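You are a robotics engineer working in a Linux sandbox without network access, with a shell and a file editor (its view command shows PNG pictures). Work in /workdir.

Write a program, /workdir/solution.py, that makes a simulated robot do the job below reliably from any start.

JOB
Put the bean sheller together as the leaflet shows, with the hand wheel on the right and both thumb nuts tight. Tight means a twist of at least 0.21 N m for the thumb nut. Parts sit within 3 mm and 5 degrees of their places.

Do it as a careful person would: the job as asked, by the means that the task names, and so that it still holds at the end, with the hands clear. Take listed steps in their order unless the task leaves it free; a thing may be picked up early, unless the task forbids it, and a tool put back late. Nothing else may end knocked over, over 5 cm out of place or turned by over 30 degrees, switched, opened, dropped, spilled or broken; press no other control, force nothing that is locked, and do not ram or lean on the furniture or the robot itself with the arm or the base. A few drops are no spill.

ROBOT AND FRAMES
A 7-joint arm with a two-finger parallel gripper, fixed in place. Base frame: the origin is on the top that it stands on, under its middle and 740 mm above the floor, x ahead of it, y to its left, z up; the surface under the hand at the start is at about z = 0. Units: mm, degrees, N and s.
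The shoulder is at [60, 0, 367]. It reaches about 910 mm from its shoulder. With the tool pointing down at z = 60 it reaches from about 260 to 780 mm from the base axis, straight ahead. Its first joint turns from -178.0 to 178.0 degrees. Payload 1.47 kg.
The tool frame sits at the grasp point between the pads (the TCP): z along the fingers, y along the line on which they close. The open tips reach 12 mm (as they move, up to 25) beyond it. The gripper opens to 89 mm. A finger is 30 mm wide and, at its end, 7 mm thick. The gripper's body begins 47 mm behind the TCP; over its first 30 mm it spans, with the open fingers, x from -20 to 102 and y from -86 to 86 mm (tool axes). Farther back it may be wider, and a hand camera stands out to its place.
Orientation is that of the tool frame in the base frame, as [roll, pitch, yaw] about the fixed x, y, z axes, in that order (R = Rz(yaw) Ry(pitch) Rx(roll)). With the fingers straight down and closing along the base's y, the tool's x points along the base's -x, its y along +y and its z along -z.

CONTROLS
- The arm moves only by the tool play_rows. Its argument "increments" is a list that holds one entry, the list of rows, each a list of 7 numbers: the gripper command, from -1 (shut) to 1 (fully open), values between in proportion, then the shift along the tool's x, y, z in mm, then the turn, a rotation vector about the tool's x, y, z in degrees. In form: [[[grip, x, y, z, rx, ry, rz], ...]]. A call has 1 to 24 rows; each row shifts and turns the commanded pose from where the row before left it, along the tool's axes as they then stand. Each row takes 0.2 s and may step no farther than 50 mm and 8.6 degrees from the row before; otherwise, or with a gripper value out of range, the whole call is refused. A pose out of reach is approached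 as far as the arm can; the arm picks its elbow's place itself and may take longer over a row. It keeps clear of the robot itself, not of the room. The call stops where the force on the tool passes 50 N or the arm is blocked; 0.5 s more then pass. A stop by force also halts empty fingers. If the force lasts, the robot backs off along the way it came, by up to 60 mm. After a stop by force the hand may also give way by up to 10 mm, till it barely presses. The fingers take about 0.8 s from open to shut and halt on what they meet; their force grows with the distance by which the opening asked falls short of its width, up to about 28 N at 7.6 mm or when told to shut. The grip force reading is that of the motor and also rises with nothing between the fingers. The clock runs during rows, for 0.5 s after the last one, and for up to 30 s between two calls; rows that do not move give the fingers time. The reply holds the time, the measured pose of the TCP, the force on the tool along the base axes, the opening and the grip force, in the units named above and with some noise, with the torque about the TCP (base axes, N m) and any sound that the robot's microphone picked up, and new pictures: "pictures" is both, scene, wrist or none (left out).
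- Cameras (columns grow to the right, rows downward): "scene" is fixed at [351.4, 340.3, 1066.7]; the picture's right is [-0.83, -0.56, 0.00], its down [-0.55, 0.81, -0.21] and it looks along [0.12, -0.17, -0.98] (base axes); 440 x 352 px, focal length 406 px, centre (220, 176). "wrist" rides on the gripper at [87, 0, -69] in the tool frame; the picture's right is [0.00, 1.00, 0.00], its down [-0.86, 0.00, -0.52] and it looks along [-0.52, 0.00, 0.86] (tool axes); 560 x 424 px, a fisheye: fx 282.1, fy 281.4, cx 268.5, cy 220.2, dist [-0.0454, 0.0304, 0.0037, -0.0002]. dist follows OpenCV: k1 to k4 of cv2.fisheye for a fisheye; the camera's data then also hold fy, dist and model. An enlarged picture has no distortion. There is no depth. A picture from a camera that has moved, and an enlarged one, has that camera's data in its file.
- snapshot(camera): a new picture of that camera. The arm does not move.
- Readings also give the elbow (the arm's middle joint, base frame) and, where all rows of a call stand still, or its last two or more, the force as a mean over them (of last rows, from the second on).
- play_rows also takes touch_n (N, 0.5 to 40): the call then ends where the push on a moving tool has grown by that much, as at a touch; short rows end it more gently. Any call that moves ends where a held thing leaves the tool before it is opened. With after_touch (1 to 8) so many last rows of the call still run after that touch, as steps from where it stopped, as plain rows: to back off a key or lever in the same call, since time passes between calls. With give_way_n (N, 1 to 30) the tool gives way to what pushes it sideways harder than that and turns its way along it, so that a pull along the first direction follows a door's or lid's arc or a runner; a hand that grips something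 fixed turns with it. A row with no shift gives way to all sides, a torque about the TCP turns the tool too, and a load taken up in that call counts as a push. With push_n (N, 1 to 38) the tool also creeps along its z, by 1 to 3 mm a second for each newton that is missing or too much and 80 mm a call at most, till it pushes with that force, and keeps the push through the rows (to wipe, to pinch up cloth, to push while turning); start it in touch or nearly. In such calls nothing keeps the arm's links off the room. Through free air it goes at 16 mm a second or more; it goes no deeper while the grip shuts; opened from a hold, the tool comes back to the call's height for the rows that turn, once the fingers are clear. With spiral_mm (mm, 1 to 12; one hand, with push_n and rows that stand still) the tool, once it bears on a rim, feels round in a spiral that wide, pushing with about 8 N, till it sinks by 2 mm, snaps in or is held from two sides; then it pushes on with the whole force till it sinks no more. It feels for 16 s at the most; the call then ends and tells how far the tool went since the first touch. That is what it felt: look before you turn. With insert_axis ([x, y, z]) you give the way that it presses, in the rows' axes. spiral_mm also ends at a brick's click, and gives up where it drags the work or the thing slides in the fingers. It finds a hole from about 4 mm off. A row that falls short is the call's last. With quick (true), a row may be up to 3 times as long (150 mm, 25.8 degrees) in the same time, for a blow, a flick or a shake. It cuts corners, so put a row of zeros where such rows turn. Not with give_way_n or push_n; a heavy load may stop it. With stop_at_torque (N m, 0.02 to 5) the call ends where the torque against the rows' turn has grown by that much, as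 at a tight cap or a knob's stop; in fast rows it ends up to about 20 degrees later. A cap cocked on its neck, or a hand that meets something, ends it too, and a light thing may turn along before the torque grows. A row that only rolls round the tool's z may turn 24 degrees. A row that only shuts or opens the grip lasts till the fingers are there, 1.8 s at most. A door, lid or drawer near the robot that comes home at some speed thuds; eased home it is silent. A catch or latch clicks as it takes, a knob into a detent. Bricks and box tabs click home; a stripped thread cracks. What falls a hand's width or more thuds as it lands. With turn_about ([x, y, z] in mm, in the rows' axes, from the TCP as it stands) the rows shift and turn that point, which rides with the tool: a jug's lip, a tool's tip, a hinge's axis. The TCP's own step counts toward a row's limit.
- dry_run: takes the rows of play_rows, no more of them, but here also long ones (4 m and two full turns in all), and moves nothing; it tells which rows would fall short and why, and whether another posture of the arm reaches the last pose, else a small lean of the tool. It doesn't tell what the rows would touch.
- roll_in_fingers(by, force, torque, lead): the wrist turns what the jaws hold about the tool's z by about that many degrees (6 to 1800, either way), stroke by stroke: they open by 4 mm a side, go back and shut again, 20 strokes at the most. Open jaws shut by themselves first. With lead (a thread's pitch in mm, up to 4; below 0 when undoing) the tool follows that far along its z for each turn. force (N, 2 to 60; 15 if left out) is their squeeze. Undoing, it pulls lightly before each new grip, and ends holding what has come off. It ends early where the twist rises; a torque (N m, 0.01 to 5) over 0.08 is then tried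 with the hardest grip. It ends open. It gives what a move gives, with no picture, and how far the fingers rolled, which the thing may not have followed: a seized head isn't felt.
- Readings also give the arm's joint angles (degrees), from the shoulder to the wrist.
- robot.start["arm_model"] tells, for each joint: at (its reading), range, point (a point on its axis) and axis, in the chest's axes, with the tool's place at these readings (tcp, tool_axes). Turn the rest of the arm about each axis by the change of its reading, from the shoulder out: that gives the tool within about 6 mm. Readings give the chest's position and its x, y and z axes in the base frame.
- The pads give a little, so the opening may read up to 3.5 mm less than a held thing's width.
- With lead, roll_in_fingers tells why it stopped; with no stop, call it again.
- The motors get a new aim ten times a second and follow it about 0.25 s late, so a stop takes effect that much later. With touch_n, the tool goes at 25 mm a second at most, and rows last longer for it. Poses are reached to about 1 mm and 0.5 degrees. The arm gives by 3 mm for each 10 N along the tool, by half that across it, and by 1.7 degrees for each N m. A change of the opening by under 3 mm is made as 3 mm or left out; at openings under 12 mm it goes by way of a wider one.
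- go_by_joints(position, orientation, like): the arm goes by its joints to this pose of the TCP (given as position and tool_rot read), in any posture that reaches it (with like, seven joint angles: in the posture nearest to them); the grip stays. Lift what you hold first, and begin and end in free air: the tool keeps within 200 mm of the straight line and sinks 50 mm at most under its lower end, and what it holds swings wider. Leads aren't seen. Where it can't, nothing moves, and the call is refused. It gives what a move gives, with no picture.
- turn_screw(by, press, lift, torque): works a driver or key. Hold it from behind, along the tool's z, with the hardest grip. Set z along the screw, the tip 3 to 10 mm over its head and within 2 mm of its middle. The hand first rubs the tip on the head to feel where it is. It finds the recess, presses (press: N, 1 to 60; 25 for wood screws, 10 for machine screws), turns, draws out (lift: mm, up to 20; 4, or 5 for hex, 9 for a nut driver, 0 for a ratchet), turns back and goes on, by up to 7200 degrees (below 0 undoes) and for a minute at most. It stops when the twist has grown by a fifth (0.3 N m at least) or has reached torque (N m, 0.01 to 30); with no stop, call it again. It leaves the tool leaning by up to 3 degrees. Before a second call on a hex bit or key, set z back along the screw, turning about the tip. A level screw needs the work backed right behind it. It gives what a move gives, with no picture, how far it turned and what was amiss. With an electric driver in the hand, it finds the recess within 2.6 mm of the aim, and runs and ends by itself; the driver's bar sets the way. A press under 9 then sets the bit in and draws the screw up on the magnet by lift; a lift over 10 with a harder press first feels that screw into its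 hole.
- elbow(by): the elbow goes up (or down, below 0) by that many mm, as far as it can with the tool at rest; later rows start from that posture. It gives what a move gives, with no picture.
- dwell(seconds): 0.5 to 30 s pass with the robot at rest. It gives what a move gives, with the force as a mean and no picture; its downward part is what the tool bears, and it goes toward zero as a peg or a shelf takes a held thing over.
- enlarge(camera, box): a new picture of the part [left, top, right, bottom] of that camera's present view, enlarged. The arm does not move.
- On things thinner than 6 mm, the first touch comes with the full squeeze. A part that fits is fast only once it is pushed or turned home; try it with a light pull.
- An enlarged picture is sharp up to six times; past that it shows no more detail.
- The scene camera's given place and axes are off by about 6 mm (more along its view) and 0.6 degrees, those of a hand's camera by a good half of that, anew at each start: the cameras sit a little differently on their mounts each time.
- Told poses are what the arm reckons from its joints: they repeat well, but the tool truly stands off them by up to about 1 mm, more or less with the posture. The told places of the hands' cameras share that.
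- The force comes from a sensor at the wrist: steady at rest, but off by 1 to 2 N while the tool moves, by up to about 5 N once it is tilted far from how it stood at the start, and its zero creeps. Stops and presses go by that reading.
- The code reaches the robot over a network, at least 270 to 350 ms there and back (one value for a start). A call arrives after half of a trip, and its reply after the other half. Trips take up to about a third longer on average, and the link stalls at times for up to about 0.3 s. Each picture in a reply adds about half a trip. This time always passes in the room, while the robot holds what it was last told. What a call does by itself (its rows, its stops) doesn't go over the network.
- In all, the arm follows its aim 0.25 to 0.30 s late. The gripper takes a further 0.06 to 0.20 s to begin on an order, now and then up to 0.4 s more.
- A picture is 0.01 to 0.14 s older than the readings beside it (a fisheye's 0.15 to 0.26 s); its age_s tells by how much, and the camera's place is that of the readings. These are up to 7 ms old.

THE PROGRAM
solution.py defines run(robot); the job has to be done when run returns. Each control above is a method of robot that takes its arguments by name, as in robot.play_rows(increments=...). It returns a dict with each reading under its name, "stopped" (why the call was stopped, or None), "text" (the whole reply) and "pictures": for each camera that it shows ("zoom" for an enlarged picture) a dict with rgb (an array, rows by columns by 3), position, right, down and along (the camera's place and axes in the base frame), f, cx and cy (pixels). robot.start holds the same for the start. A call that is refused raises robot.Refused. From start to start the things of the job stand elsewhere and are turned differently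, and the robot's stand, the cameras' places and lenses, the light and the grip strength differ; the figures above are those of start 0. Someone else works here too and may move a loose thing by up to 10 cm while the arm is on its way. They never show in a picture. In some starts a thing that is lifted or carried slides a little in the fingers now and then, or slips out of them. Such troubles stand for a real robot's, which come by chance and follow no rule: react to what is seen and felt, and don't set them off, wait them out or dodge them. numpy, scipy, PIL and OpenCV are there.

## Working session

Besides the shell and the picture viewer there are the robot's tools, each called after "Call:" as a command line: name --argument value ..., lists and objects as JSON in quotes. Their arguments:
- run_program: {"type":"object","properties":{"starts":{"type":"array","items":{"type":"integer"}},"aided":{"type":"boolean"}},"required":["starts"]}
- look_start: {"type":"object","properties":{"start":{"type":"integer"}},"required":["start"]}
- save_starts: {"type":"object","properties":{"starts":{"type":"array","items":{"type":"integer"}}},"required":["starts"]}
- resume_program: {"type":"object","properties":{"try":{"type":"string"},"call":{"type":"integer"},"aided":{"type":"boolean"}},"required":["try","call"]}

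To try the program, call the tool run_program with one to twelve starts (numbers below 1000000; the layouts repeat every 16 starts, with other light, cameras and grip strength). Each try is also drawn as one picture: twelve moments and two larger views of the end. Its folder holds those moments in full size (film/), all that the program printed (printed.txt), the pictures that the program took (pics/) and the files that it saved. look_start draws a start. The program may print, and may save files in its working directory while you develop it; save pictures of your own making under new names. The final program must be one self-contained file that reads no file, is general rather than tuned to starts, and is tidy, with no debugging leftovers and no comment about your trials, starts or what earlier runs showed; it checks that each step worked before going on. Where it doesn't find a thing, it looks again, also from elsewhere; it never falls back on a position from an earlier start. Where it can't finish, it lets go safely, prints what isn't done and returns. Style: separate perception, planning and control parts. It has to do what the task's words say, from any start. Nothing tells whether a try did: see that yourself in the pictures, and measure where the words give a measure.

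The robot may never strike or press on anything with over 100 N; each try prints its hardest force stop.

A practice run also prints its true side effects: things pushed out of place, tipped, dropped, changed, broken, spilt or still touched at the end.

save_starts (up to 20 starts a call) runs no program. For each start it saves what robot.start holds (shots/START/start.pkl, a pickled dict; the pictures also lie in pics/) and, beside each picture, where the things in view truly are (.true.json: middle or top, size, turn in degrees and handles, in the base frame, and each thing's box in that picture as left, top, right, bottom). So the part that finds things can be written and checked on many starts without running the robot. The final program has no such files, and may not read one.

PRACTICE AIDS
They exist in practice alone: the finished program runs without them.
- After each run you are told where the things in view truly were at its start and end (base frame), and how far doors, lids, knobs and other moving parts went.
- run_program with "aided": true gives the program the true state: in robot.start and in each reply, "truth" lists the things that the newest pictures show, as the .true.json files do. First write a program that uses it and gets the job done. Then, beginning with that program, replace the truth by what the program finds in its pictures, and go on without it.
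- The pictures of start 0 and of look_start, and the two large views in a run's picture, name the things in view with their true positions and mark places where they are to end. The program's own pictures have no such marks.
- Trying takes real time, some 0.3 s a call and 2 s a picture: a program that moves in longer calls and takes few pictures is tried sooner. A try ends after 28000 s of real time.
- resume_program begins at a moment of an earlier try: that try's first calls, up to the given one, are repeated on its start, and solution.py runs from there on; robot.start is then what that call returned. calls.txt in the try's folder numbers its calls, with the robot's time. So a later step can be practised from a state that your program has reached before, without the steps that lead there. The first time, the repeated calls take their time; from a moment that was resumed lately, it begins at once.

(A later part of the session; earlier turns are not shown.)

```bash
cd /workdir; cat src/42_plan.py
```

```text
# --------------------------------------------------------------------------
# Planning: free room, grips and routes
# --------------------------------------------------------------------------

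TRAVEL_HEIGHT = 138.0
LIFT = 12.0
STEEPEST = 62.0
LOOK_HEIGHT, SWEEP_HEIGHT = 330.0, 400.0
PRESS_OPENING = 13.5
NUT_OPENING = 35.0
NUT_TIPS = 7.0  # mm of the finger tips over the foot of a tight nut
BALL_RADII = np.array([radius for _, _, radius in ARM_BALLS], float)
TUCKED = posture(shift(400, 0, 400) @ turn(Z, 180) @ POINTING_DOWN)


@lru_cache(maxsize=None)
def hand_points(opening):
    fingers = finger_pieces(opening)
    return np.vstack([surface_points(fingers[0::3] + fingers[1::3], 5),
                      surface_points(fingers[2::3] + [HAND_BODY], 7), surface_points(HAND_FITTINGS, 14)])


class Room:
    """Tells how much room the robot has to spare, beyond a margin round each thing, less `grace`."""
    AMPLE = 25.0

    def __init__(self, world, without=None, grace=0.0):
        margins = {FRAME: 1.0, REST: 2.0, LEAFLET: 4.0}
        solids = [(*thing.body, margins.get(thing.kind, 3.0)) for thing in world.things if thing is not without]
        solids += [(*body, 1.0) for body in world.built_bodies(without)] + [(*body, 6.0) for body in world.clutter]
        solids += [(*body, 2.0) for body in ROBOT_BASE]
        self.solids = [(shape, inverse(place), margin - grace) for shape, place, margin in solids]
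        self.middles = np.array([carry(place, shape.middle) for shape, place, _ in solids])
        self.radii = np.array([shape.radius + margin for shape, _, margin in solids])
        self.walls = [(normal, offset + 15 - grace) for normal, offset in world.walls]

    def spare(self, points, radii=0.0):
        radii = np.broadcast_to(radii, len(points))
        least = min([self.AMPLE] + [(points @ normal - radii).min() - offset for normal, offset in self.walls])
        nearest = np.clip(self.middles, points.min(0), points.max(0))
        close = np.linalg.norm(nearest - self.middles, axis=1) - self.radii - radii.max() < self.AMPLE
        for shape, to_shape, margin in itertools.compress(self.solids, close):
            if shape is ARM_BASE and radii.any():
                continue
            local = carry(to_shape, points)
            near = np.maximum(shape.low - local, local - shape.high).max(1) - radii - margin < least
            if near.any():
                least = min(least, (shape.distance(local[near]) - radii[near]).min() - margin)
        return least

    def for_hand(self, tool, opening):
        points = carry(tool, hand_points(round(opening)))
        return self.spare(points) if points[:, 2].min() > 1.5 else -1.0

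    def for_load(self, tool, load):
        return self.spare(carry(tool @ load.place, load.kind.shape.skin)) if load else self.AMPLE

    def for_arm(self, joints):
        return self.spare(forward(joints)[1], BALL_RADII)

    def plainest(self, options):
        """The least awkward of these postures that leaves the arm room, or None."""
        ranked = options[awkwardness(options).argsort()]
        return next((joints for joints in ranked[:60:3] if self.for_arm(joints) > 5), None)


def lowest_point(tool, opening, load=None):
    hand = carry(tool, hand_points(round(opening)))[:, 2].min()
    return min(hand, load.kind.shape.lowest(tool @ load.place)) if load else hand


def raised(tool, opening, load=None):
    """The pose straight over or under this one at which the hand and its load are free to travel."""
    return shift(z=TRAVEL_HEIGHT - lowest_point(tool, opening, load)) @ tool


def tilt(tool):
    return angle_between(tool[:3, 2], -Z)


def between(start, end, step=15.0):
    count = int(np.linalg.norm(end[:3, 3] - start[:3, 3]) / step) + 1
    return [blend(start, end, i / count) for i in range(count + 1)]


@dataclass
class Station:
    """A pose for the tool among the things, and the pose and posture above from which it gets there."""
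    tool: np.ndarray
    hover: np.ndarray
    joints: np.ndarray
    cost: float


def station(room, tool, hover, opening, low=None):
    """The station for a straight way between hover and tool, or None if that is blocked or out of reach."""
    spare = room.for_hand(tool, opening)
    if spare <= 0:
        return None
    low = room.plainest(postures(tool)) if low is None else low
    high = None if low is None else posture(hover, low)
    if high is None or posture_change(low, high) > 60:
        return None
    for place in between(tool, hover)[1:]:
        spare = min(spare, room.for_hand(place, opening))
        if spare <= 0:
            return None
    spare = min(spare, room.for_arm(low), room.for_arm(high))
    cost = tilt_cost(tool) + awkwardness([low, high]).max() + 3 * (1 - min(spare / 12, 1)) ** 2
    return Station(tool, hover, high, cost) if spare > 0 else None


def tilt_cost(tool):
    return (tilt(tool) / 25) ** 2


def table_station(room, kind, place, grip):
    """The station at which a part that lies at this place is picked up or put down."""
    tool, load = place @ grip.tool, Load(kind, inverse(grip.tool), grip)
    if tilt(tool) > STEEPEST or not clears(kind, grip):
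        return None
    hover = tool @ shift(z=(TRAVEL_HEIGHT - lowest_point(tool, grip.width, load)) / tool[2, 2])
    found = station(room, tool, hover, grip.opening)
    if found and all(room.for_load(step, load) > -1.5 for step in between(shift(z=LIFT) @ tool, hover)):
        return found
    return None


@lru_cache(maxsize=None)
def clears(kind, grip):
    """Whether the hand keeps off the part itself, but for the pads' faces."""
    return kind.shape.distance(carry(grip.tool, hand_points(round(grip.width + 5)))).min() > 1.0


def seat_station(room, seat, place, load):
    """The station at which a held part goes straight down to where it is let go."""
    tool, opening = shift(z=seat.release) @ place @ inverse(load.place), load.grip.width + 8
    hover = raised(tool, opening, load)
    if tilt(tool) > 50 or room.for_load(hover, load) <= 0:
        return None
    return station(room, tool, hover, opening)


def deepest_push(room, tool, load):
    """How near to a seated pose the tool may push a part that drags, and so slides back in the fingers."""
    return next(height for height in range(-5, 80) if room.for_hand(shift(z=height) @ tool, load.grip.width + 8) > 0)


def press_station(room, place, near):
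    """The station at which the finger tips, astride the posts, bear on a seated bearing's flanges."""
    stations = []
    for lean, flip in itertools.product((0, -8, 8, -16, 16, -30, 30), (90, -90)):
        tips = place @ shift(z=BEARING_HEIGHT) @ turn(X, lean) @ turn(Z, flip) @ POINTING_DOWN
        tool = shift(z=15 * np.sin(np.radians(abs(lean)))) @ tips @ shift(z=-tip_reach(PRESS_OPENING))
        found = station(room, tool, raised(tool, PRESS_OPENING), PRESS_OPENING + 2)
        if found:
            stations.append((found.cost + 0.2 * abs(lean) + 0.004 * np.abs(found.joints - near).max(), found))
    return min(stations, key=lambda entry: entry[0])[1] if stations else None


def plan_strokes(room, place):
    """The station at which the strokes on a thumb nut begin, and how many degrees each may turn."""
    grip = place @ shift(z=NUT_TIPS + tip_reach(NUT_OPENING - 7)) @ POINTING_DOWN
    middle = room.plainest(np.vstack([postures(grip @ turn(Z, yaw)) for yaw in (0, 180)]) * (1, 1, 1, 1, 1, 1, 0))
    if middle is None:
        return None, 0
    stroke = [np.r_[middle[:6], last] for last in range(-130, 131, 10)]
    runs = itertools.groupby(stroke, lambda joints: room.for_hand(forward(joints)[0], NUT_OPENING) > 0)
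    for run in sorted((list(run) for free, run in runs if free), key=len, reverse=True):
        for first, joints in enumerate(run[:-3]):
            tool = forward(joints)[0]
            found = station(room, tool, raised(tool, NUT_OPENING), NUT_OPENING, joints)
            if found:
                return found, 10 * (len(run) - first - 1)
    return None, 0


@dataclass
class Transfer:
    """One pick and place; `seat` is None where the part is only set down in a better way."""
    thing: Thing
    grip: Grip
    pick: Station
    goal: np.ndarray
    put: Station
    seat: Seat
    cost: float


def best_transfer(room, thing, grips, goals, put_station, seat=None):
    """The cheapest way to bring a thing to one of the goal poses with one of the grips."""
    options = [(grip.cost + tilt_cost(thing.place @ grip.tool) + tilt_cost(goal @ grip.tool), grip, goal)
               for grip in grips if tilt(thing.place @ grip.tool) < STEEPEST
               for goal in goals if tilt(goal @ grip.tool) < STEEPEST]
    picks, puts, best = {}, {}, None
    for least, grip, goal in sorted(options, key=lambda option: option[0]):
        if best and least >= best.cost - 1:
            break
        if grip not in picks:
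            picks[grip] = table_station(room, thing.kind, thing.place, grip)
        if not picks[grip]:
            continue
        key = (grip.width, *np.round(goal @ grip.tool, 1).flat)
        if key not in puts:
            puts[key] = put_station(goal, grip)
        if puts[key]:
            cost = grip.cost + picks[grip].cost + puts[key].cost
            if not best or cost < best.cost:
                best = Transfer(thing, grip, picks[grip], goal, puts[key], seat, cost)
    return best


def plan_fitting(world, thing, seat, shunned=()):
    room, kind = Room(world, thing), thing.kind
    return best_transfer(room, thing, [grip for grip in kind.grips if grip.fits and grip not in shunned],
                         [world.frame.place @ seat.place @ same for same in kind.alike],
                         lambda goal, grip: seat_station(room, seat, goal, Load(kind, inverse(grip.tool), grip)), seat)


def free_spots(world, room, thing):
    """Spots in easy reach with room for the part and for the hand above it, the nearer ones first."""
    spots = []
    for radius, bearing in itertools.product(range(280, 601, 30), range(-90, 91, 5)):
        spot = carry(pose(SHOULDER * X) @ turn(Z, bearing), radius * X)
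        if all(spot @ normal - offset > 90 for normal, offset in world.table_edges):
            low = room.spare(np.array([spot + 20 * Z]), max(thing.kind.shape.radius, 30) + 20)
            high = room.spare(circle(spot + 110 * Z, 75), 25)
            if min(low, high) > 0:
                way = np.linalg.norm(spot - thing.middle) + np.linalg.norm(spot - world.frame.middle)
                spots.append((0.1 * way - 3 * (low + high) + 0.3 * abs(radius - 400), spot))
    chosen = []
    for _, spot in sorted(spots, key=lambda entry: entry[0]):
        if all(np.linalg.norm(spot - other) > 70 for other in chosen + [thing.middle]):
            chosen.append(spot)
    return chosen[:3]


def resting_poses(kind, attitude, spot):
    return [pose(spot) @ turn(Z, yaw) @ kind.lying(attitude) @ same
            for yaw in range(0, 360, 45) for same in kind.alike if abs(same[2, 2]) < 0.999 or same[0, 0] > 0.999]


def plan_setting_down(world, thing, shunned=()):
    """Move a part that can't be built in as it lies to a free spot, as near to upright as one move allows."""
    room, kind = Room(world, thing), thing.kind
    grips = [grip for grip in kind.grips if grip not in shunned]
    leaning = angle_between(thing.place[:3, 2], Z)
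    attitudes = [kind.upright] + [fallen for fallen in kind.fallen if angle_between(fallen[:3, 2], Z) < leaning - 45]
    for attitude, spot in itertools.product(attitudes, free_spots(world, room, thing)):
        transfer = best_transfer(room, thing, grips, resting_poses(kind, attitude, spot),
                                 lambda goal, grip: table_station(room, kind, goal, grip))
        if transfer:
            return transfer
    return None


def plan_putting_aside(world, tool):
    """A pose on the table for the held part, and the station for it; None if there is no room."""
    room, kind = Room(world), world.load.kind
    grip = replace(world.load.grip, tool=inverse(world.load.place))
    spots = free_spots(world, room, Thing(kind, tool @ world.load.place))
    for attitude, spot in itertools.product([kind.upright] + kind.fallen, spots):
        options = [(goal, table_station(room, kind, goal, grip)) for goal in resting_poses(kind, attitude, spot)]
        if any(found for _, found in options):
            return min((option for option in options if option[1]), key=lambda option: option[1].cost)
    return None


def over_table(azimuth, radius, height):
    """The tool pointing down at a place given about the arm's first axis, with the camera to its left."""
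    return pose(SHOULDER * X) @ turn(Z, azimuth) @ shift(radius, 0, height) @ turn(Z, 90) @ POINTING_DOWN


def sweep(room, radius, roll, arm):
    """Postures along an arc high over the table, beginning at the end that is nearer to the hand."""
    tools = [over_table(azimuth, radius, SWEEP_HEIGHT) @ turn(Z, roll) for azimuth in range(-98, 95, 24)]
    arc = [joints for tool in tools if room.for_hand(tool, arm.opening) > 20
           and (joints := posture(tool)) is not None and room.for_arm(joints) > 20]
    return arc[::-1] if heading(arm.tool[:3, 3] - SHOULDER) > 0 else arc


def lookouts(room, target, opening):
    """Postures from which the hand camera sees a point well, each from another side."""
    way, found = target - SHOULDER, []
    radius = np.clip(np.hypot(*way[:2]), 330, 600)
    bases = [posture(over_table(heading(way) + aside, radius - back, LOOK_HEIGHT))
             for back, aside in ((0, 0), (80, 0), (0, 15), (0, -15), (160, 0), (0, 30), (0, -30))]
    for last in (0, 120, -120, 60, -60):
        for joints in (np.r_[base[:6], last] for base in bases if base is not None):
            tool = forward(joints)[0]
            right, down, along = carry(inverse(tool @ CAMERA_ON_TOOL), target)
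            in_view = -0.8 * along < down < 0.1 * along and np.hypot(right, down) < along
            if in_view and min(room.for_hand(tool, opening), room.for_arm(joints)) > 10:
                found.append(joints)
                break
    return found


def plan_route(room, start, end, opening, load=None):
    """Postures that lead from one posture to another by straight moves of the joints, or None."""
    def spare(joints):
        tool, balls = forward(joints)
        return min(room.for_hand(tool, opening), room.for_load(tool, load), room.spare(balls, BALL_RADII),
                   lowest_point(tool, opening, load) - TRAVEL_HEIGHT + 16)

    def free(a, b):
        if (*a, *b) not in tested:
            wanted = min(8.0, spare(a) - 1, spare(b) - 1)
            count = int(np.abs((b - a) * (1, 1, 1, 1, 0.5, 0.5, 0.25)).max() / 1.5) + 2
            tested[(*a, *b)] = all(spare(joints) > wanted for joints in np.linspace(a, b, count)[1:-1])
        return tested[(*a, *b)]

    def escapes(joints):
        tool, tucked = forward(joints)[0], np.r_[heading(forward(joints)[0][:3, 3] - SHOULDER), TUCKED[1:6], joints[6]]
        higher = [(posture(shift(z=rise) @ tool, joints), rise) for rise in (40, 100, 180, 260)]
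        ways = [([], 0)] + [([high], rise) for high, rise in higher if high is not None and spare(high) > 0]
        if spare(tucked) > 0:
            ways += [(way + [tucked], cost + 300) for way, cost in ways]
        return ways

    tested = {}
    pairs = sorted(itertools.product(escapes(start), escapes(end)), key=lambda pair: pair[0][1] + pair[1][1])
    for (out, _), (back, _) in pairs:
        route = [start, *out, *back[::-1], end]
        if all(free(a, b) for a, b in zip(route, route[1:])):
            return [joints for a, b in zip(route, route[1:])
                    for joints in np.linspace(a, b, int(np.abs(b - a)[:4].max() / 50) + 2)[1:]]
    return None
```

```bash
cd /workdir; cat src/50_arm.py src/55_scout.py
```

```text
# --------------------------------------------------------------------------
# Control: the arm, the fingers and the hand camera
# --------------------------------------------------------------------------

class Trouble(Exception):
    """A step did not work."""


class Blocked(Trouble):
    """The arm has no free way to where it should go, and has not moved."""


class Arm:
    """Moves the robot and keeps its readings; `aim` is the pose that it was last told."""
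    FULL_OPENING = 88.8
    GIVE, SIDE_GIVE = 0.3, 0.15  # mm that the arm yields for each newton, along the tool and across it

    def __init__(self, robot):
        self.robot, self.command = robot, 1.0
        self._note(robot.start)
        self.aim, self.zero = self.tool, self.wrench
        self.camera = Camera(robot.start["pictures"]["wrist"])
        self.camera_on_tool = inverse(self.tool) @ self.camera.told

    def _note(self, reply):
        self.tool = pose(reply["position"], Rotation.from_euler("xyz", reply["tool_rot"], degrees=True).as_matrix())
        self.joints = np.array(reply["joint angles"], float)
        self.wrench = np.r_[reply.get("mean force", reply["force"]), reply["moment"]]
        self.opening, self.stopped, self.at_rest = reply["grip_width"], reply["stopped"], False

    def _near(self, target, distance, angle):
        miss = offset_between(target, self.tool, target[:3, 3])
        return np.linalg.norm(miss[:3]) < distance and np.linalg.norm(miss[3:]) < np.radians(angle)

    def _play(self, places, **options):
        """Play one row for each pose. Rows count to a tenth, so each makes up for the rounding before it."""
        rows, start = [], self.aim
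        for place in places:
            change = inverse(self.aim) @ place
            row = np.round(np.r_[change[:3, 3], np.degrees(rotation_vector(change))], 1)
            self.aim = self.aim @ twist(np.r_[row[:3], np.radians(row[3:])])
            rows.append([self.command, *row.tolist()])
        self._note(self.robot.play_rows(increments=[rows], **options))
        if self.stopped and "row's line" in self.stopped:
            way = self.aim[:3, 3] - start[:3, 3]
            self.aim = blend(start, self.aim, (self.tool[:3, 3] - start[:3, 3]) @ way / max(way @ way, 1e-6))
        elif self.stopped:
            self.aim = self.tool
        return not self.stopped

    def line(self, target, step=30.0, **options):
        """Go straight to a pose, in rows no longer than `step`, and tell whether the tool got there."""
        way = offset_between(self.aim, target, self.aim[:3, 3])
        count = int(max(np.linalg.norm(way[:3]) / step, np.degrees(np.linalg.norm(way[3:])) / 6)) + 1
        places = [blend(self.aim, target, (i + 1) / count) for i in range(count)]
        if not all(self._play(places[first:first + 24], **options) for first in range(0, count, 24)):
            return False
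        if not self._near(target, 2.5, 1.5):
            self.settle()
        return self._near(target, 2.5, 1.5)

    def roll(self, degrees, advance=0.0, **options):
        """Turn about the tool's own axis while advancing along it."""
        count = int(abs(degrees) / 20) + 1
        shares = np.arange(1, count + 1) / count
        return self._play([self.aim @ shift(z=advance * share) @ turn(Z, degrees * share) for share in shares], **options)

    def roll_back(self, start):
        """Go back to a pose from which the tool has rolled on, by the way that it came."""
        rolled = (heading((inverse(start) @ self.aim)[:3, 0]) + 30) % 360 - 30
        count = int(abs(rolled) / 22) + 1
        drift = self.aim @ turn(Z, -rolled)
        self._play([drift @ turn(Z, rolled * share) for share in np.linspace(1, 0, count + 1)[1:]] + [start])

    def home_in(self, target):
        """Go to a pose and work off what the arm misses it by."""
        self.line(target, 10)
        for _ in range(4):
            self.settle()
            if np.linalg.norm((self.tool - target)[:2, 3]) < 0.2:
                break
            self.aim = self.tool
            self._play([target])
        self.settle()
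        self.aim = self.tool

    def push_on(self, step, row):
        """Push `step` mm further down in rows no longer than `row`, yielding to what pushes sideways."""
        target, count = shift(*np.clip(self.push[:2] * self.SIDE_GIVE, -2, 2), -step) @ self.aim, int(np.ceil(step / row))
        self._play([blend(self.aim, target, (i + 1) / count) for i in range(count)])
        return not self.stopped or "left the tool" in self.stopped

    def push_down(self, height, most, slowly_below):
        """Push down until the tool is as low as `height` or the force reaches `most`."""
        for _ in range(80):
            left = self.tool[2, 3] - height
            step = np.clip(min((most + 3 - self.push[2]) * self.GIVE, left + 1), 1.5, 4)
            if left < 0.4 or self.push[2] >= most or not self.push_on(step, 0.5 if self.tool[2, 3] < slowly_below else 2):
                break

    def lever(self, point):
        """How far beside a point, on its level, the upward force on the tool bears."""
        moment = 1000 * self.push[3:] + np.cross(self.tool[:3, 3] - point, self.push[:3])
        return np.cross(Z, moment) / max(self.push[2], 1)

    def ease_off(self):
        """Take back a push, so that the tool stays where it is but no longer presses."""
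        self.line(pose(self.tool[:3, 3], self.aim[:3, :3]), 4)

    def rise_to(self, height):
        return self.line(shift(z=max(height - self.aim[2, 3], 0)) @ self.aim)

    def swing(self, joints):
        """Go to a posture by the joints, or along the same way by rows if that is refused."""
        target = forward(joints)[0]
        try:
            self._note(self.robot.go_by_joints(
                position=target[:3, 3].tolist(), like=joints.tolist(),
                orientation=Rotation.from_matrix(target[:3, :3]).as_euler("xyz", degrees=True).tolist()))
        except self.robot.Refused:
            way = np.linspace(self.joints, joints, int(np.abs(joints - self.joints).max() / 25) + 2)[1:]
            return all(self.line(forward(step)[0]) for step in way)
        self.aim = self.tool if self.stopped else target
        if not self._near(target, 3, 2):
            self.settle()
        return self._near(target, 3, 2)

    def settle(self):
        """Let the arm come to rest."""
        if not self.at_rest:
            self._note(self.robot.dwell(seconds=0.5))
            self.at_rest = True
            if not self._near(self.aim, 0.9, 0.7) and np.linalg.norm(self.push[:3]) < 2.5:
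                self.aim = self.tool

    def tare(self, readings=1):
        self.settle()
        wrenches = [self.wrench]
        while len(wrenches) < readings:
            self.at_rest = False
            self.settle()
            wrenches.append(self.wrench)
        self.zero = np.mean(wrenches, axis=0)

    @property
    def push(self):
        """The force and torque on the tool since it was last tared."""
        return self.wrench - self.zero

    def open_to(self, width):
        self.command = round(float(np.clip(2 * width / self.FULL_OPENING - 1, -1, 1)), 2)
        self._play([self.aim])

    def shut(self):
        self.open_to(0)

    def _view(self, reply, name):
        return View(reply["pictures"][name], self.camera.mount, [(hand_shape(round(self.opening)), self.tool)])

    def look(self):
        self.settle()
        return self._view(self.robot.snapshot(camera="wrist"), "wrist")

    def look_closely(self, points, margin):
        """An enlarged picture of these points and the margin (mm) round them."""
        self.settle()
        camera = self.camera
        camera.told = self.tool @ self.camera_on_tool
        pixels = camera.project(points)
        middle = (pixels.min(0) + pixels.max(0)) / 2
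        if not camera.shows(middle, 5):
            return self.look()
        half = np.maximum(np.ptp(pixels, axis=0) / 2 + margin * camera.pixels_per_mm(points.mean(0)), 35)
        corners = np.r_[np.maximum(middle - half, 0), np.minimum(middle + half, camera.size)]
        return self._view(self.robot.enlarge(camera="wrist", box=corners.astype(int).tolist()), "zoom")


def check_load(arm, world):
    if world.load and arm.opening < min(world.load.grip.width - 6, 8):
        name, world.load = world.load.kind.name, None
        raise Trouble(f"the {name} slipped out of the fingers")


def travel(arm, world, joints):
    """Go to a posture by a free route."""
    route = plan_route(Room(world), arm.joints, joints, arm.opening, world.load)
    if route is None:
        raise Blocked("the arm has no free way")
    for step in route:
        arrived = arm.swing(step)
        check_load(arm, world)
        if not arrived:
            raise Trouble("the arm did not get where it was sent")


# --------------------------------------------------------------------------
# Control: looking for things and measuring them
# --------------------------------------------------------------------------

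class Scout:
    """Takes the pictures that keep the world up to date."""
    KINDS = (GUARD, DRIVE_ROLLER, PRESSURE_ROLLER, REST, BEARING, NUT, CHUTE)
    SWEEPS = ((330, 0), (480, 0), (400, 180))  # the radius of the hand's arc, and the camera's turn

    def __init__(self, arm, world):
        self.arm, self.world = arm, world
        self.palette, self.calibrated = None, False

    def held(self):
        load = self.world.load
        return [(load.kind.shape, self.arm.tool @ load.place)] if load else []

    def survey(self, needed):
        """Find all things afresh, and look again from elsewhere while a needed kind is missing."""
        views = self.look_round() if self.palette is None else []
        for radius, roll in self.SWEEPS:
            for joints in sweep(Room(self.world), radius, roll, self.arm):
                with suppress(Blocked):
                    travel(self.arm, self.world, joints)
                    views.append(self.look())
            if self.identify(views) and self.world.of_kind(needed):
                return
        if not self.world.of_kind(FRAME):
            raise Trouble("the frame is not to be seen")

    def look(self):
        view = self.arm.look()
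        view.hidden_by += self.held()
        return view

    def look_round(self):
        """Learn the table's colour and the walls' places from where the hand starts."""
        self.arm.rise_to(SWEEP_HEIGHT)
        views = []
        for last in (-120, 0, 120):
            self.arm.swing(np.r_[self.arm.joints[:6], last])
            views.append(self.look())
        self.palette = Palette(views)
        self.chart(views)
        return views

    def chart(self, views):
        """Chart the table, taking all on it for clutter but the leaflets and the frame as it was last seen."""
        world = self.world
        for view in views:
            view.mount = self.arm.camera.mount
        chart = Chart(views, self.palette)
        leaflets = chart.leaflets()
        chart.claim([leaflet.body for leaflet in leaflets])
        world.things, world.clutter = world.of_kind(FRAME) + leaflets, chart.clutter()
        world.table_edges, world.walls = chart.edges, chart.walls
        return chart

    def identify(self, views):
        """Work out what the views show, with a closer look at each thing; False if the frame is not among them."""
        world, chart = self.world, self.chart(views)
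        frame = self.find(FRAME, chart, [])
        if frame is None:
            return False
        world.things = world.of_kind(LEAFLET) + [frame]
        if not self.calibrated:
            self.calibrate()
            chart = self.chart(views)
        chart.claim([frame.body] + world.built_bodies())
        for kind in self.KINDS:
            tried = []
            while world.lacking(kind) > 0 and (thing := self.find(kind, chart, tried)):
                world.things.append(thing)
                chart.claim([thing.body])
        world.clutter = chart.clutter()
        return True

    def find(self, kind, chart, tried):
        """Look closely at the likely spots for a kind of thing until one shows it, noting those that don't."""
        world = self.world
        near = world.frame.middle if world.of_kind(FRAME) else 400 * X
        riders = world.riders if kind is FRAME else lambda place: []
        spots = sorted(chart.spots(kind), key=lambda spot: abs(np.log(spot[1]))
                       + np.linalg.norm(spot[0].mean(0) - near) / 300)
        for cells, _ in spots:
            middle = cells.mean(0)
            if len(tried) >= 10 or any(np.linalg.norm((middle - other)[:2]) < kind.shape.radius for other in tried):
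                continue
            for joints in lookouts(Room(world), middle, self.arm.opening)[:2]:
                with suppress(Blocked):
                    travel(self.arm, world, joints)
                    view = self.arm.look_closely(np.vstack([cells, circle(middle, kind.shape.radius)]), 22)
                    view.hidden_by += self.held()
                    if thing := chart.recognise(kind, cells, view, riders):
                        return thing
            tried.append(middle)
        return None

    def calibrate(self):
        """Find the camera's true seat on the hand, from pictures of the frame."""
        frame, views = self.world.frame, []
        for joints in sorted(lookouts(Room(self.world), frame.middle, self.arm.opening)[:3], key=lambda j: -j[6]):
            travel(self.arm, self.world, joints)
            views.append(self.arm.look_closely(carry(frame.place, FRAME.shape.corners), 16))
        self.arm.camera.mount, frame.place = calibrate(FRAME.shape, frame.place, views)
        self.calibrated = True

    def measure(self, thing):
        """Measure a thing afresh from where the hand is."""
        shape, others = thing.kind.shape, self.world.bodies(thing) + self.held()
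        view = self.arm.look_closely(carry(thing.place, shape.corners), 14)
        fit = refine(shape, search(shape, thing.place, view, others, 9, 6), [view], others, ON_TABLE)
        if fit.support < CONVINCING:
            raise Trouble(f"the {thing.kind.name} is not where it was")
        thing.place = fit.place

    def measure_load(self):
        """Measure how the held part sits between the pads."""
        self.arm.settle()
        (shape, guess), = self.held()
        view, axes = self.arm.look_closely(carry(guess, shape.corners), 14), self.arm.tool[:3, [2, 0, 1]]
        for reach, swing in ((6, 8), (14, 30)):
            fit = refine(shape, search(shape, guess, view, (), reach, swing, axes), [view], (),
                         Leeway((4, 4, 0.5), (0.7, 0.7, 4), axes))
            if fit.support >= CONVINCING:
                self.world.load.place = inverse(self.arm.tool) @ fit.place
                return
        raise Trouble(f"the {self.world.load.kind.name} has moved in the fingers")

    def align(self):
        """Measure the held part and the frame just under it in one picture, where their errors cancel."""
        self.arm.settle()
        frame, ((shape, guess),) = self.world.frame, self.held()
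        corners = carry(guess, shape.corners)
        view = self.arm.look_closely(np.vstack([corners, corners - 11 * Z]), 16)
        fit = refine(shape, guess, [view], self.world.bodies(),
                     Leeway((1, 1, 0.5), (0.7, 0.7, 1.5), self.arm.tool[:3, [2, 0, 1]]))
        if fit.support < 0.7:
            self.measure_load()
        else:
            self.world.load.place = inverse(self.arm.tool) @ fit.place
        frame.place = refine(FRAME.shape, frame.place, [view], self.world.bodies(frame) + self.held(),
                             Leeway((1, 1, 0.3), (0.03, 0.03, 0.1))).place

    def inspect(self, seat, place):
        """The pose of the part that is in a seat or on its way there, or None if there is none."""
        shape, seated, others = seat.kind.shape, self.world.frame.place @ place, self.world.bodies(seat)
        corners = carry(seated, shape.corners)
        view = self.arm.look_closely(np.vstack([corners, corners + seat.entry * Z]), 12)
        fits = [refine(shape, shift(z=height) @ seated, [view], others, Leeway((0.5, 0.5, 2), (1.5, 1.5, 1.5)))
                for height in np.arange(0, seat.entry, 3)]
        fit = max(fits, key=lambda fit: fit.support)
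        return fit.place if fit.support >= CONVINCING else None
```

```bash
cd /workdir; cat src/60_job.py; cat dev/tap.py dev/few.py; cat lg.sh rp.py lib.py
```

```text
# --------------------------------------------------------------------------
# The job
# --------------------------------------------------------------------------

class Job:
    ATTEMPTS = 8
    FIRM_PUSH = 42.0
    SNUG, TIGHT_ENOUGH, TIGHT = 0.12, 0.26, 0.33  # N m
    FEELING_OFFSETS = [(0, 0), (0, 0), (0.8, 0), (-0.8, 0), (0, 1), (0, -1), (1.6, 0), (-1.6, 0)]

    def __init__(self, robot):
        self.arm, self.world = Arm(robot), World()
        self.scout = Scout(self.arm, self.world)
        self.shunned = []

    def assemble(self):
        """Build the parts in, in the leaflet's order, and return the seats that are not done."""
        for done, seat in enumerate(SEATS):
            if not self.fill(seat, look_first=done == 0):
                return SEATS[done:]
        return []

    def fill(self, seat, look_first):
        for _ in range(self.ATTEMPTS):
            try:
                if look_first:
                    self.take_stock(seat)
                look_first = False
                if seat not in self.world.built:
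                    self.bring(seat)
                if seat in self.world.built:
                    self.secure(seat)
                    return True
            except Trouble as trouble:
                print(f"{seat.name}: {trouble}")
                look_first = True
        return False

    def take_stock(self, seat):
        self.back_out()
        self.scout.survey(seat.kind)
        if self.world.load:
            self.put_aside()

    def back_out(self):
        """Go straight up to where the hand is free to travel."""
        self.arm.rise_to(raised(self.arm.aim, self.arm.opening, self.world.load)[2, 3])

    # Moving a part

    def bring(self, seat):
        """Take a part to its seat or, if none lies well for that, lay one down in a better way."""
        parts, mouth = self.world.of_kind(seat.kind), carry(self.world.frame.place @ seat.place, seat.entry * Z)
        parts = [part for part in parts if np.linalg.norm(part.place[:3, 3] - mouth) < 25] or parts
        if not parts:
            raise Trouble(f"no {seat.kind.name} is to be seen")
        transfers = [plan for part in parts if (plan := plan_fitting(self.world, part, seat, self.shunned))]
        transfers = transfers or [plan for part in parts if (plan := plan_setting_down(self.world, part, self.shunned))]
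        if not transfers:
            self.shunned = []
            raise Trouble(f"the {seat.kind.name} is out of reach")
        transfer = min(transfers, key=lambda plan: plan.cost)
        self.pick(transfer.thing, transfer.grip, transfer.pick)
        if transfer.seat:
            self.build_in(seat, inverse(self.world.frame.place) @ transfer.goal, transfer.put)
        else:
            self.set_down(transfer.goal, transfer.put)

    def pick(self, thing, grip, planned):
        arm, world = self.arm, self.world
        travel(arm, world, planned.joints)
        arm.open_to(grip.opening)
        self.scout.measure(thing)
        tool = thing.place @ grip.tool
        hover = tool @ inverse(planned.tool) @ planned.hover
        arm.line(hover)
        if not (arm.line(tool @ shift(z=-45), 20) and arm.line(tool, 10, touch_n=5)):
            self.shunned.append(grip)
            arm.line(hover)
            raise Trouble(f"the hand met something on its way to the {thing.kind.name}")
        arm.shut()
        if not -4.5 < arm.opening - grip.width < 2.5:
            arm.open_to(grip.opening)
            arm.line(hover)
            raise Trouble(f"the fingers missed the {thing.kind.name}")
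        world.things.remove(thing)
        world.load = Load(thing.kind, inverse(grip.tool), grip)
        lifted = arm.line(shift(z=LIFT) @ tool, 6) and arm.line(hover)
        check_load(arm, world)
        if not lifted:
            raise Trouble(f"the {thing.kind.name} did not come free")

    def let_go(self):
        self.arm.open_to(self.world.load.grip.width + 8)
        self.world.load = None

    def set_down(self, goal, planned):
        arm, world = self.arm, self.world
        travel(arm, world, planned.joints)
        with suppress(Trouble):
            self.scout.measure_load()
        kind, tool = world.load.kind, goal @ inverse(world.load.place)
        hover = tool @ inverse(planned.tool) @ planned.hover
        arm.line(hover)
        arm.line(shift(z=LIFT) @ tool, 20)
        arm.line(shift(z=-6) @ tool, 3, touch_n=4)
        check_load(arm, world)
        self.let_go()
        world.things.append(Thing(kind, goal))
        arm.line(hover)

    def put_aside(self):
        with suppress(Trouble):
            self.scout.measure_load()
        plan = plan_putting_aside(self.world, self.arm.tool)
        if plan is None:
            raise Trouble(f"there is no room to put the {self.world.load.kind.name} down")
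        self.set_down(*plan)

    # Building a part in

    def build_in(self, seat, place, planned):
        """Lower the held part to its pose `place` in the frame, feeling about if it does not enter."""
        arm, world = self.arm, self.world
        travel(arm, world, planned.joints)
        self.scout.measure_load()
        self.scout.measure(world.frame)
        aside = 0.0
        for offset in self.FEELING_OFFSETS:
            found = seat_station(Room(world, grace=1.5), seat, world.frame.place @ place, world.load)
            if not found:
                raise Trouble(f"the {seat.kind.name} can't go in as it is held")
            if arm.aim[2, 3] > found.hover[2, 3] - 5:
                arm.line(found.hover)
            arm.line(shift(z=seat.entry + 3) @ self.seated_tool(place), 20)
            check_load(arm, world)
            self.scout.align()
            if seat.kind is BEARING:
                entered, aside = self.slide_in(seat, place, aside)
            else:
                entered = self.lower(seat, self.seated_tool(shift(*offset) @ place))
            check_load(arm, world)
            if entered:
                self.let_go()
                world.built[seat] = place
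                return self.back_out()
            arm.rise_to(self.seated_tool(place)[2, 3] + seat.entry + 3)
        raise Trouble(f"the {seat.kind.name} does not go in")

    def seated_tool(self, place):
        return self.world.frame.place @ place @ inverse(self.world.load.place)

    def lower(self, seat, seated):
        """Go down towards the tool's pose for the seated part, and tell whether the part went in."""
        arm = self.arm
        arm.home_in(shift(z=seat.entry + 2) @ seated)
        arm.line(shift(z=-1.5) @ seated, 3, touch_n=4)
        return arm.tool[2, 3] - seated[2, 3] < seat.entered

    def slide_in(self, seat, place, aside):
        """Push a bearing into its slot, `aside` mm along the frame from where the pictures put that.

        Its flanges have half a millimetre of play on the posts. One that lands on a post shows by bearing
        off the middle; the result then is False, with the offset to try next.
        """
        arm, frame = self.arm, self.world.frame.place
        seated = self.seated_tool(shift(aside) @ place)
        mouth = carry(frame @ place, seat.entry * Z)
        arm.home_in(shift(z=seat.entry - 2) @ seated)
        arm.tare(readings=3)
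        for _ in range(25):
            arm.push_on(1.5, 0.5)
            lever = arm.lever(mouth) @ frame[:3, 0]
            if arm.tool[2, 3] < seated[2, 3] + seat.entry - 11:
                deepest = deepest_push(Room(self.world), seated, self.world.load)
                arm.push_down(seated[2, 3] + deepest, self.FIRM_PUSH, slowly_below=seated[2, 3] + 6)
                break
            if arm.push[2] > self.FIRM_PUSH or arm.push[2] > 13 and abs(lever) > 2.5 + 25 / arm.push[2]:
                break
        arm.ease_off()
        return arm.tool[2, 3] - seated[2, 3] < seat.entered, aside + 0.6 * np.sign(lever)

    def secure(self, seat):
        """See that a part sits right, after pressing it home or tightening it if it needs that."""
        found, height = self.inspect(seat)
        if seat.kind is NUT and height < seat.entered:
            self.tighten(seat)
            found, height = self.inspect(seat)
        elif seat.kind is BEARING and height > 1.2:
            self.press_home(seat, height)
            found, height = self.inspect(seat)
        if height > max(seat.entered, 4):
            del self.world.built[seat]
            self.world.things.append(Thing(seat.kind, found))
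        if height > 2.8:
            raise Trouble(f"it stands {height:.0f} mm too high")

    def inspect(self, seat):
        """The pose of the part in a seat, and how high it stands over its place."""
        arm, world = self.arm, self.world
        if np.linalg.norm(arm.tool[:3, 3] - (world.frame.place @ seat.place)[:3, 3]) > 170:
            travel(arm, world, lookouts(Room(world), (world.frame.place @ seat.place)[:3, 3], arm.opening)[0])
        self.scout.measure(world.frame)
        found = self.scout.inspect(seat, world.built[seat])
        if found is None:
            del world.built[seat]
            raise Trouble("it is not in its place")
        middle = seat.kind.shape.middle
        return found, (carry(found, middle) - carry(world.frame.place @ world.built[seat], middle))[2]

    def press_home(self, seat, height):
        arm, world = self.arm, self.world
        found = press_station(Room(world, seat), world.frame.place @ world.built[seat], arm.joints)
        if not found:
            raise Trouble("the fingers can't reach it to press it")
        travel(arm, world, found.joints)
        arm.open_to(PRESS_OPENING)
        arm.home_in(shift(z=max(height, seat.entry - BEARING_HEIGHT) + 4) @ found.tool)
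        arm.tare()
        arm.line(shift(z=-3) @ found.tool, 3, touch_n=4)
        arm.push_down(found.tool[2, 3] - 3, self.FIRM_PUSH, slowly_below=found.tool[2, 3] + 5)
        arm.ease_off()
        arm.open_to(PRESS_OPENING + 6)
        arm.line(found.hover)
        arm.open_to(30)

    # Tightening a nut

    def tighten(self, seat):
        arm, world = self.arm, self.world
        start, sweep = plan_strokes(Room(world), world.frame.place @ seat.place)
        if not start:
            raise Trouble("the fingers can't reach it to turn it")
        travel(arm, world, start.joints)
        arm.open_to(NUT_OPENING)
        if not arm.line(start.tool, 5, touch_n=5):
            raise Trouble("the fingers do not go round it")
        snug = False
        for _ in range(int(3600 / sweep) + 6):
            arm.tare()
            arm.shut()
            if arm.opening < 20:
                break
            if snug:
                twist_held = self.draw_up(sweep)
                snug = twist_held > self.SNUG / 2
                if twist_held >= self.TIGHT_ENOUGH:
                    arm.open_to(NUT_OPENING)
                    return self.back_out()
            else:
                snug = not arm.roll(sweep, 1.3 * sweep / 360, stop_at_torque=self.SNUG)
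            arm.open_to(NUT_OPENING)
            arm.roll_back(start.tool)
        arm.open_to(NUT_OPENING)
        raise Trouble("it does not get tight")

    def draw_up(self, sweep):
        """Turn on in small steps until the nut is tight, and return the greatest twist that it held."""
        most = 0.0
        for _ in range(min(int(sweep / 3), 16)):
            self.arm.roll(3)
            most = max(most, self.arm.push[5])
            if most >= self.TIGHT:
                break
        return most

    # Leaving

    def withdraw(self):
        """Put down what is still held and take the hand well clear."""
        self.back_out()
        if self.world.load:
            with suppress(Trouble):
                self.put_aside()
        self.arm.rise_to(self.arm.aim[2, 3] + 100)


def run(robot):
    job = Job(robot)
    undone = job.assemble()
    job.withdraw()
    if undone:
        print("Not done:", ", ".join(seat.name for seat in undone))
    else:
        print("The bean sheller is assembled and both thumb nuts are tight.")


import pickle,traceback,time
np.set_printoptions(suppress=True,precision=2,linewidth=190)
KN={'sheller frame':FRAME,'roller bearing':BEARING,'drive roller':DRIVE_ROLLER,'pressure roller':PRESSURE_ROLLER,'feed chute':CHUTE,'finger guard':GUARD,'thumb nut':NUT,'sheller leaflet':LEAFLET,'roller rest':REST}
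def PT(t,z=0): return shift(t['centre'][0],t['centre'][1],z)@turn(Z,t['yaw'])
import resource
LOG=open('log.txt','w');CALLS=open('calls.pkl','wb');TAP=None
def log(*a): print(f'#{TAP.n} p{TAP.pics-1}',*a,file=LOG,flush=True)
def six(a,b,axes=np.eye(3),pivot=None):
    d=offset_between(a,b,a[:3,3] if pivot is None else pivot);return np.r_[d[:3]@axes,np.degrees(d[3:]@axes)].round(1)
class Tap:
    def __init__(s,r): s.r=r;s.start=r.start;s.Refused=r.Refused;s.n=0;s.pics=0;pickle.dump(('start',{},r.start,''),CALLS);s.last=r.start;s.truth=None;s.tag='';s.known={}
    def __getattr__(s,name):
        def f(**k):
            try: r=getattr(s.r,name)(**k)
            except s.r.Refused as e: pickle.dump((name,k,None,s.tag),CALLS);log('   REFUSED',name,str(e)[:200]);raise
            s.n+=1;pickle.dump((name,k,r,s.tag),CALLS);CALLS.flush()
            if name=='go_by_joints':
                d=np.abs(np.array(r['joint angles'])-k['like']).max();m=np.linalg.norm(np.array(r['position'])-k['position']);dt=r['clock']-s.last['clock']
                if d>8 or m>2.5 or 'refus' in r['text']: log('   SWING',np.round(s.last['joint angles']),np.round(k['like']),np.round(r['joint angles']),round(m,1),round(dt,1))
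            if 'position' in r: s.last=r
            l=s.last
            if r.get('pictures'):
                s.truth=r.get('truth')
                for t in s.truth or []:
                    if t['name'] in KN: s.known[(t['name'],tuple(np.round(np.array(t['centre'])/3)))]=t
            s.pics+=len(r.get('pictures',{}))
            if r.get('stopped') and 'as much as was asked' not in r['stopped'] and 'amount asked' not in r['stopped']: log('   STOP',name,r['stopped'][:110],r.get('force'),r.get('position'),r.get('grip_width'))
            for key in r:
                if 'sound' in key or 'heard' in key or 'micro' in key:
                    if r[key]: log('   SOUND',r[key])
            return r
        return f
def watch(cls,name,after=None,before=None):
    inner=getattr(cls,name)
    def f(s,*a,**k):
        old,TAP.tag=TAP.tag,name;b=before(s,*a) if before else None
        try: r=inner(s,*a,**k)
        except Trouble as e: log(' TROUBLE in',name,e);raise
        finally: TAP.tag=old
        if after: log(' ',name,*after(s,r,b,*a))
        return r
    setattr(cls,name,f)
LAST=[]
_refine=refine
def refine(*a,**k):
    f=_refine(*a,**k);LAST.append(round(f.support,2));return f
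def sup():
    r=list(LAST);LAST.clear();return r if len(r)<4 else max(r)
watch(Scout,'measure',lambda s,r,b,th:(th.kind.name,six(b,th.place,b[:3,:3]),sup()),lambda s,th:(LAST.clear(),th.place)[1])
watch(Scout,'measure_load',lambda s,r,b:(six(b,s.world.load.place),sup()),lambda s:(LAST.clear(),s.world.load.place)[1])
watch(Scout,'align',lambda s,r,b:(six(b[0],s.world.load.place),six(b[1],s.world.frame.place,b[1][:3,:3]),sup()),lambda s:(LAST.clear(),s.world.load.place,s.world.frame.place)[1:])
watch(Scout,'inspect',lambda s,r,b,seat,pl:(None if r is None else six(s.world.frame.place@pl,r,s.world.frame.place[:3,:3]),sup(),[(t['centre'][2],t['tilt']) for t in TAP.truth or [] if KN.get(t['name']) is seat.kind and np.linalg.norm(t['centre']-carry(s.world.frame.place@seat.place,seat.kind.shape.middle))<20]),lambda *a:LAST.clear())
watch(Scout,'calibrate',lambda s,r,b:(six(np.eye(4),s.arm.camera.mount),))
watch(Job,'fill',None,lambda s,seat,*_:log('SEAT',seat.name,TAP.last['clock']))
watch(Job,'pick',lambda s,r,b,th,g,st:(th.middle.round(),'tilt',round(tilt(st.tool)),'cost',round(st.cost,1),'w',g.width,s.arm.opening,st.joints.round()))
watch(Job,'lower',lambda s,r,b,seat,T:(r,six(T,s.arm.tool,s.world.frame.place[:3,:3]),s.arm.push[:3].round(),s.arm.joints.round()))
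watch(Job,'set_down',lambda s,r,b,g,st:(g[:3,3].round(),))
watch(Job,'press_home',lambda *a:())
watch(Job,'draw_up',lambda s,r,b,sw:(round(r,2),sw))
watch(Job,'tighten',lambda s,*a:())
def thing_of(t):
    k=KN[t['name']];c=t['centre']
    if k is DRIVE_ROLLER: T=PT(t,36)@shift(-8) if c[2]>33 else PT(t)@k.lying(k.upright)
    elif k is PRESSURE_ROLLER: T=PT(t,c[2])
    else: T=PT(t,t['foot_top_z'][0])
    return Thing(k,T)
def err(th):
    c=[t for t in TAP.known.values() if KN[t['name']] is th.kind]
    if not c: return f'{th.middle.round()} z-axis {th.place[2,2]:.1f}'
    t=min(c,key=lambda t:np.linalg.norm(th.middle[:2]-t['centre'][:2]));o=thing_of(t);per={NUT:1,FRAME:360,GUARD:360,DRIVE_ROLLER:360,LEAFLET:360}.get(th.kind,180)
    d=np.r_[th.middle-o.middle,(heading(th.place[:3,0])-t['yaw']+per/2)%per-per/2,angle_between(th.place[:3,2],o.place[:3,2])]
    return ' '.join(f'{x:.0f}' for x in d)+(f' TILT {t}' if t['tilt']>12 else '')+(' BAD' if np.abs(d).max()>4.5 and th.kind is not LEAFLET else '')
AG=[]
_agreement=agreement
def agreement(*a):
    r=_agreement(*a);AG.append(r);return r
def rec_after(s,r,b,kind,cells,*_):
    rows=sorted(((a+c+d,a,c,d) for a,c,d in zip(LAST,AG[0::2],AG[1::2])),reverse=True)
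    return kind.name,cells.mean(0).round(),' | '.join(' '.join(f'{x:.2f}' for x in row[1:]) for row in rows[:3]),'->',err(r) if r else None
watch(Chart,'recognise',rec_after,lambda *a:(LAST.clear(),AG.clear()))
def survey_after(s,r,b,k):
    w=s.world;near=min([round(sh.distance(carry(t.place,t.kind.shape.skin)).min()) for sh,_ in w.clutter for t in w.things if t.kind is not LEAFLET] or [0])
    return TAP.last['clock'],'lacking',[k.name for k in s.KINDS if w.lacking(k)],'leaflets',[err(t) for t in w.of_kind(LEAFLET)],'frame',err(w.frame),'clutter',len(w.clutter),near,'walls',[(round(heading(n)),round(o)) for n,o in w.walls]
watch(Scout,'survey',survey_after,lambda *a:TAP.known.clear())
watch(Scout,'look');watch(Scout,'find')
STEPS=[]
_lever=Arm.lever
def lever(s,p):
    r=_lever(s,p);STEPS.append((s.tool[2,3],s.push[:3].copy(),r));return r
Arm.lever=lever
def slide_after(s,r,b,seat,pl,aside):
    A=s.world.frame.place[:3,:3];T=s.seated_tool(shift(aside)@pl)
    return r[0],'aside',round(aside,1),six(T,s.arm.tool,A),' '.join(f'{z-T[2,3]-seat.entry:.1f}:{f[2]:.0f}/{l@A[:,0]:.1f}' for z,f,l in STEPS)
watch(Job,'slide_in',slide_after,lambda *a:STEPS.clear())
watch(Job,'bring');watch(Job,'take_stock')
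watch(Arm,'push_down',lambda s,r,b,h,*_:(round(s.tool[2,3]-h,1),s.push[:3].round(),s.opening))
_run=run
def run(robot):
    global TAP
    TAP=Tap(robot)
    try: _run(TAP)
    except Exception: log(traceback.format_exc()[-1500:]);print('crash')
    log('END',TAP.last['clock'],'cpu',round(time.process_time()),'MB',resource.getrusage(resource.RUSAGE_SELF).ru_maxrss//1024)


Job.ATTEMPTS=4
#!/bin/bash
# lg.sh RUN START [from-regex] [max lines]
grep -vE "SWING|TROUBLE in (bring|find|survey|take_stock|align)|  measure |push_down|calibrate" runs/$1_start$2/log.txt | awk '!/recognise/ || /TILT|BAD/' | sed 's/stopped in row [0-9]*: //; s/; the commanded pose is now the measured one//; s/\. / /g; s/  */ /g; s/\[ /[/g; s/leaflets .* frame/frame/; s/ walls.*//; s/'"'"'//g' | awk -v p="${3:-.}" '$0~p{f=1} f' | cut -c1-${5:-220} | head -${4:-60}
# replay a recorded try against the present code: python3 rp.py RUN [extra dev files]
import sys,os,glob,pickle
run_dir=glob.glob(f'/workdir/runs/{sys.argv[1]}')[0]
src=''.join(open(f).read() for f in sorted(glob.glob('/workdir/src/*.py'))+['/workdir/dev/tap.py']+sys.argv[2:])
os.makedirs('/tmp/rp',exist_ok=True);os.chdir('/tmp/rp');open('sol.py','w').write(src)
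exec(compile(src,'sol.py','exec'))
class Refused(Exception): pass
class Replay:
    Refused=Refused
    def __init__(s): s.f=open(run_dir+'/calls.pkl','rb');s.start=pickle.load(s.f)[2]
    def __getattr__(s,name):
        def f(**k):
            n,k0,r,tag=pickle.load(s.f)
            if n!=name: raise RuntimeError(f'diverged: {n} {name}')
            if r is None: raise Refused('recorded')
            return r
        return f
run(Replay())
import glob,pickle,sys,time
for _f in sorted(glob.glob('/workdir/src/*.py')): exec(compile(open(_f).read(),_f,'exec'))
np.set_printoptions(suppress=True,precision=2,linewidth=170)
def calls(pat):
    f=open(glob.glob(f'/workdir/runs/{pat}/calls.pkl')[0],'rb')
    while True:
        try: yield pickle.load(f)
        except (EOFError,pickle.UnpicklingError): return
def load(pat):
    if glob.glob(f'/workdir/runs/{pat}/shots.pkl'): return pickle.load(open(glob.glob(f'/workdir/runs/{pat}/shots.pkl')[0],'rb'))
    S=[];n=-1
    for name,k,r,tag in calls(pat):
        if r is None: continue
        n+=1
        if 'position' in r: l=r
        if n: S+=[dict(p,call=n,tag=tag,truth=r.get('truth'),tool=pose(l['position'],Rotation.from_euler('xyz',l['tool_rot'],degrees=True).as_matrix()),opening=l['grip_width']) for p in r.get('pictures',{}).values()]
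    return S
def save(name,rgb): cv2.imwrite(f'/workdir/v/{name}.png',np.ascontiguousarray(np.clip(rgb,0,255).astype(np.uint8)[...,::-1]))
def grid(ims,cols):
    h=max(i.shape[0] for i in ims);w=max(i.shape[1] for i in ims)
    W=np.zeros((h*((len(ims)+cols-1)//cols),w*cols,3),np.uint8)
    for k,i in enumerate(ims): W[k//cols*h:k//cols*h+i.shape[0],k%cols*w:k%cols*w+i.shape[1]]=np.clip(i,0,255)
    return W
def P(x,y,yaw,z=0): return shift(x,y,z)@turn(Z,yaw)
def PT(t,z=0): return P(t['centre'][0],t['centre'][1],t['yaw'],z)
def overlay(v,bodies,k=1.0,gamma=.8,col=(255,0,0),others=()):
    im=cv2.resize((255*(v.rgb/255)**gamma).astype(np.uint8),None,fx=k,fy=k,interpolation=cv2.INTER_CUBIC)
    for sh,T in bodies:
        L=outline(sh,T,v,[b for b in bodies if b[1] is not T]+list(others),spacing=4/k)
        for u in (v.project(carry(T,L.points))+.5)*k-.5: cv2.circle(im,tuple(np.round(u*8).astype(int)),6,col,-1,cv2.LINE_AA,3)
    return im
def truth_of(S):
    out={}
    for p in S:
        for t in p.get('truth') or []: out[(t['name'],tuple(t['centre']))]=t
    return list(out.values())
```

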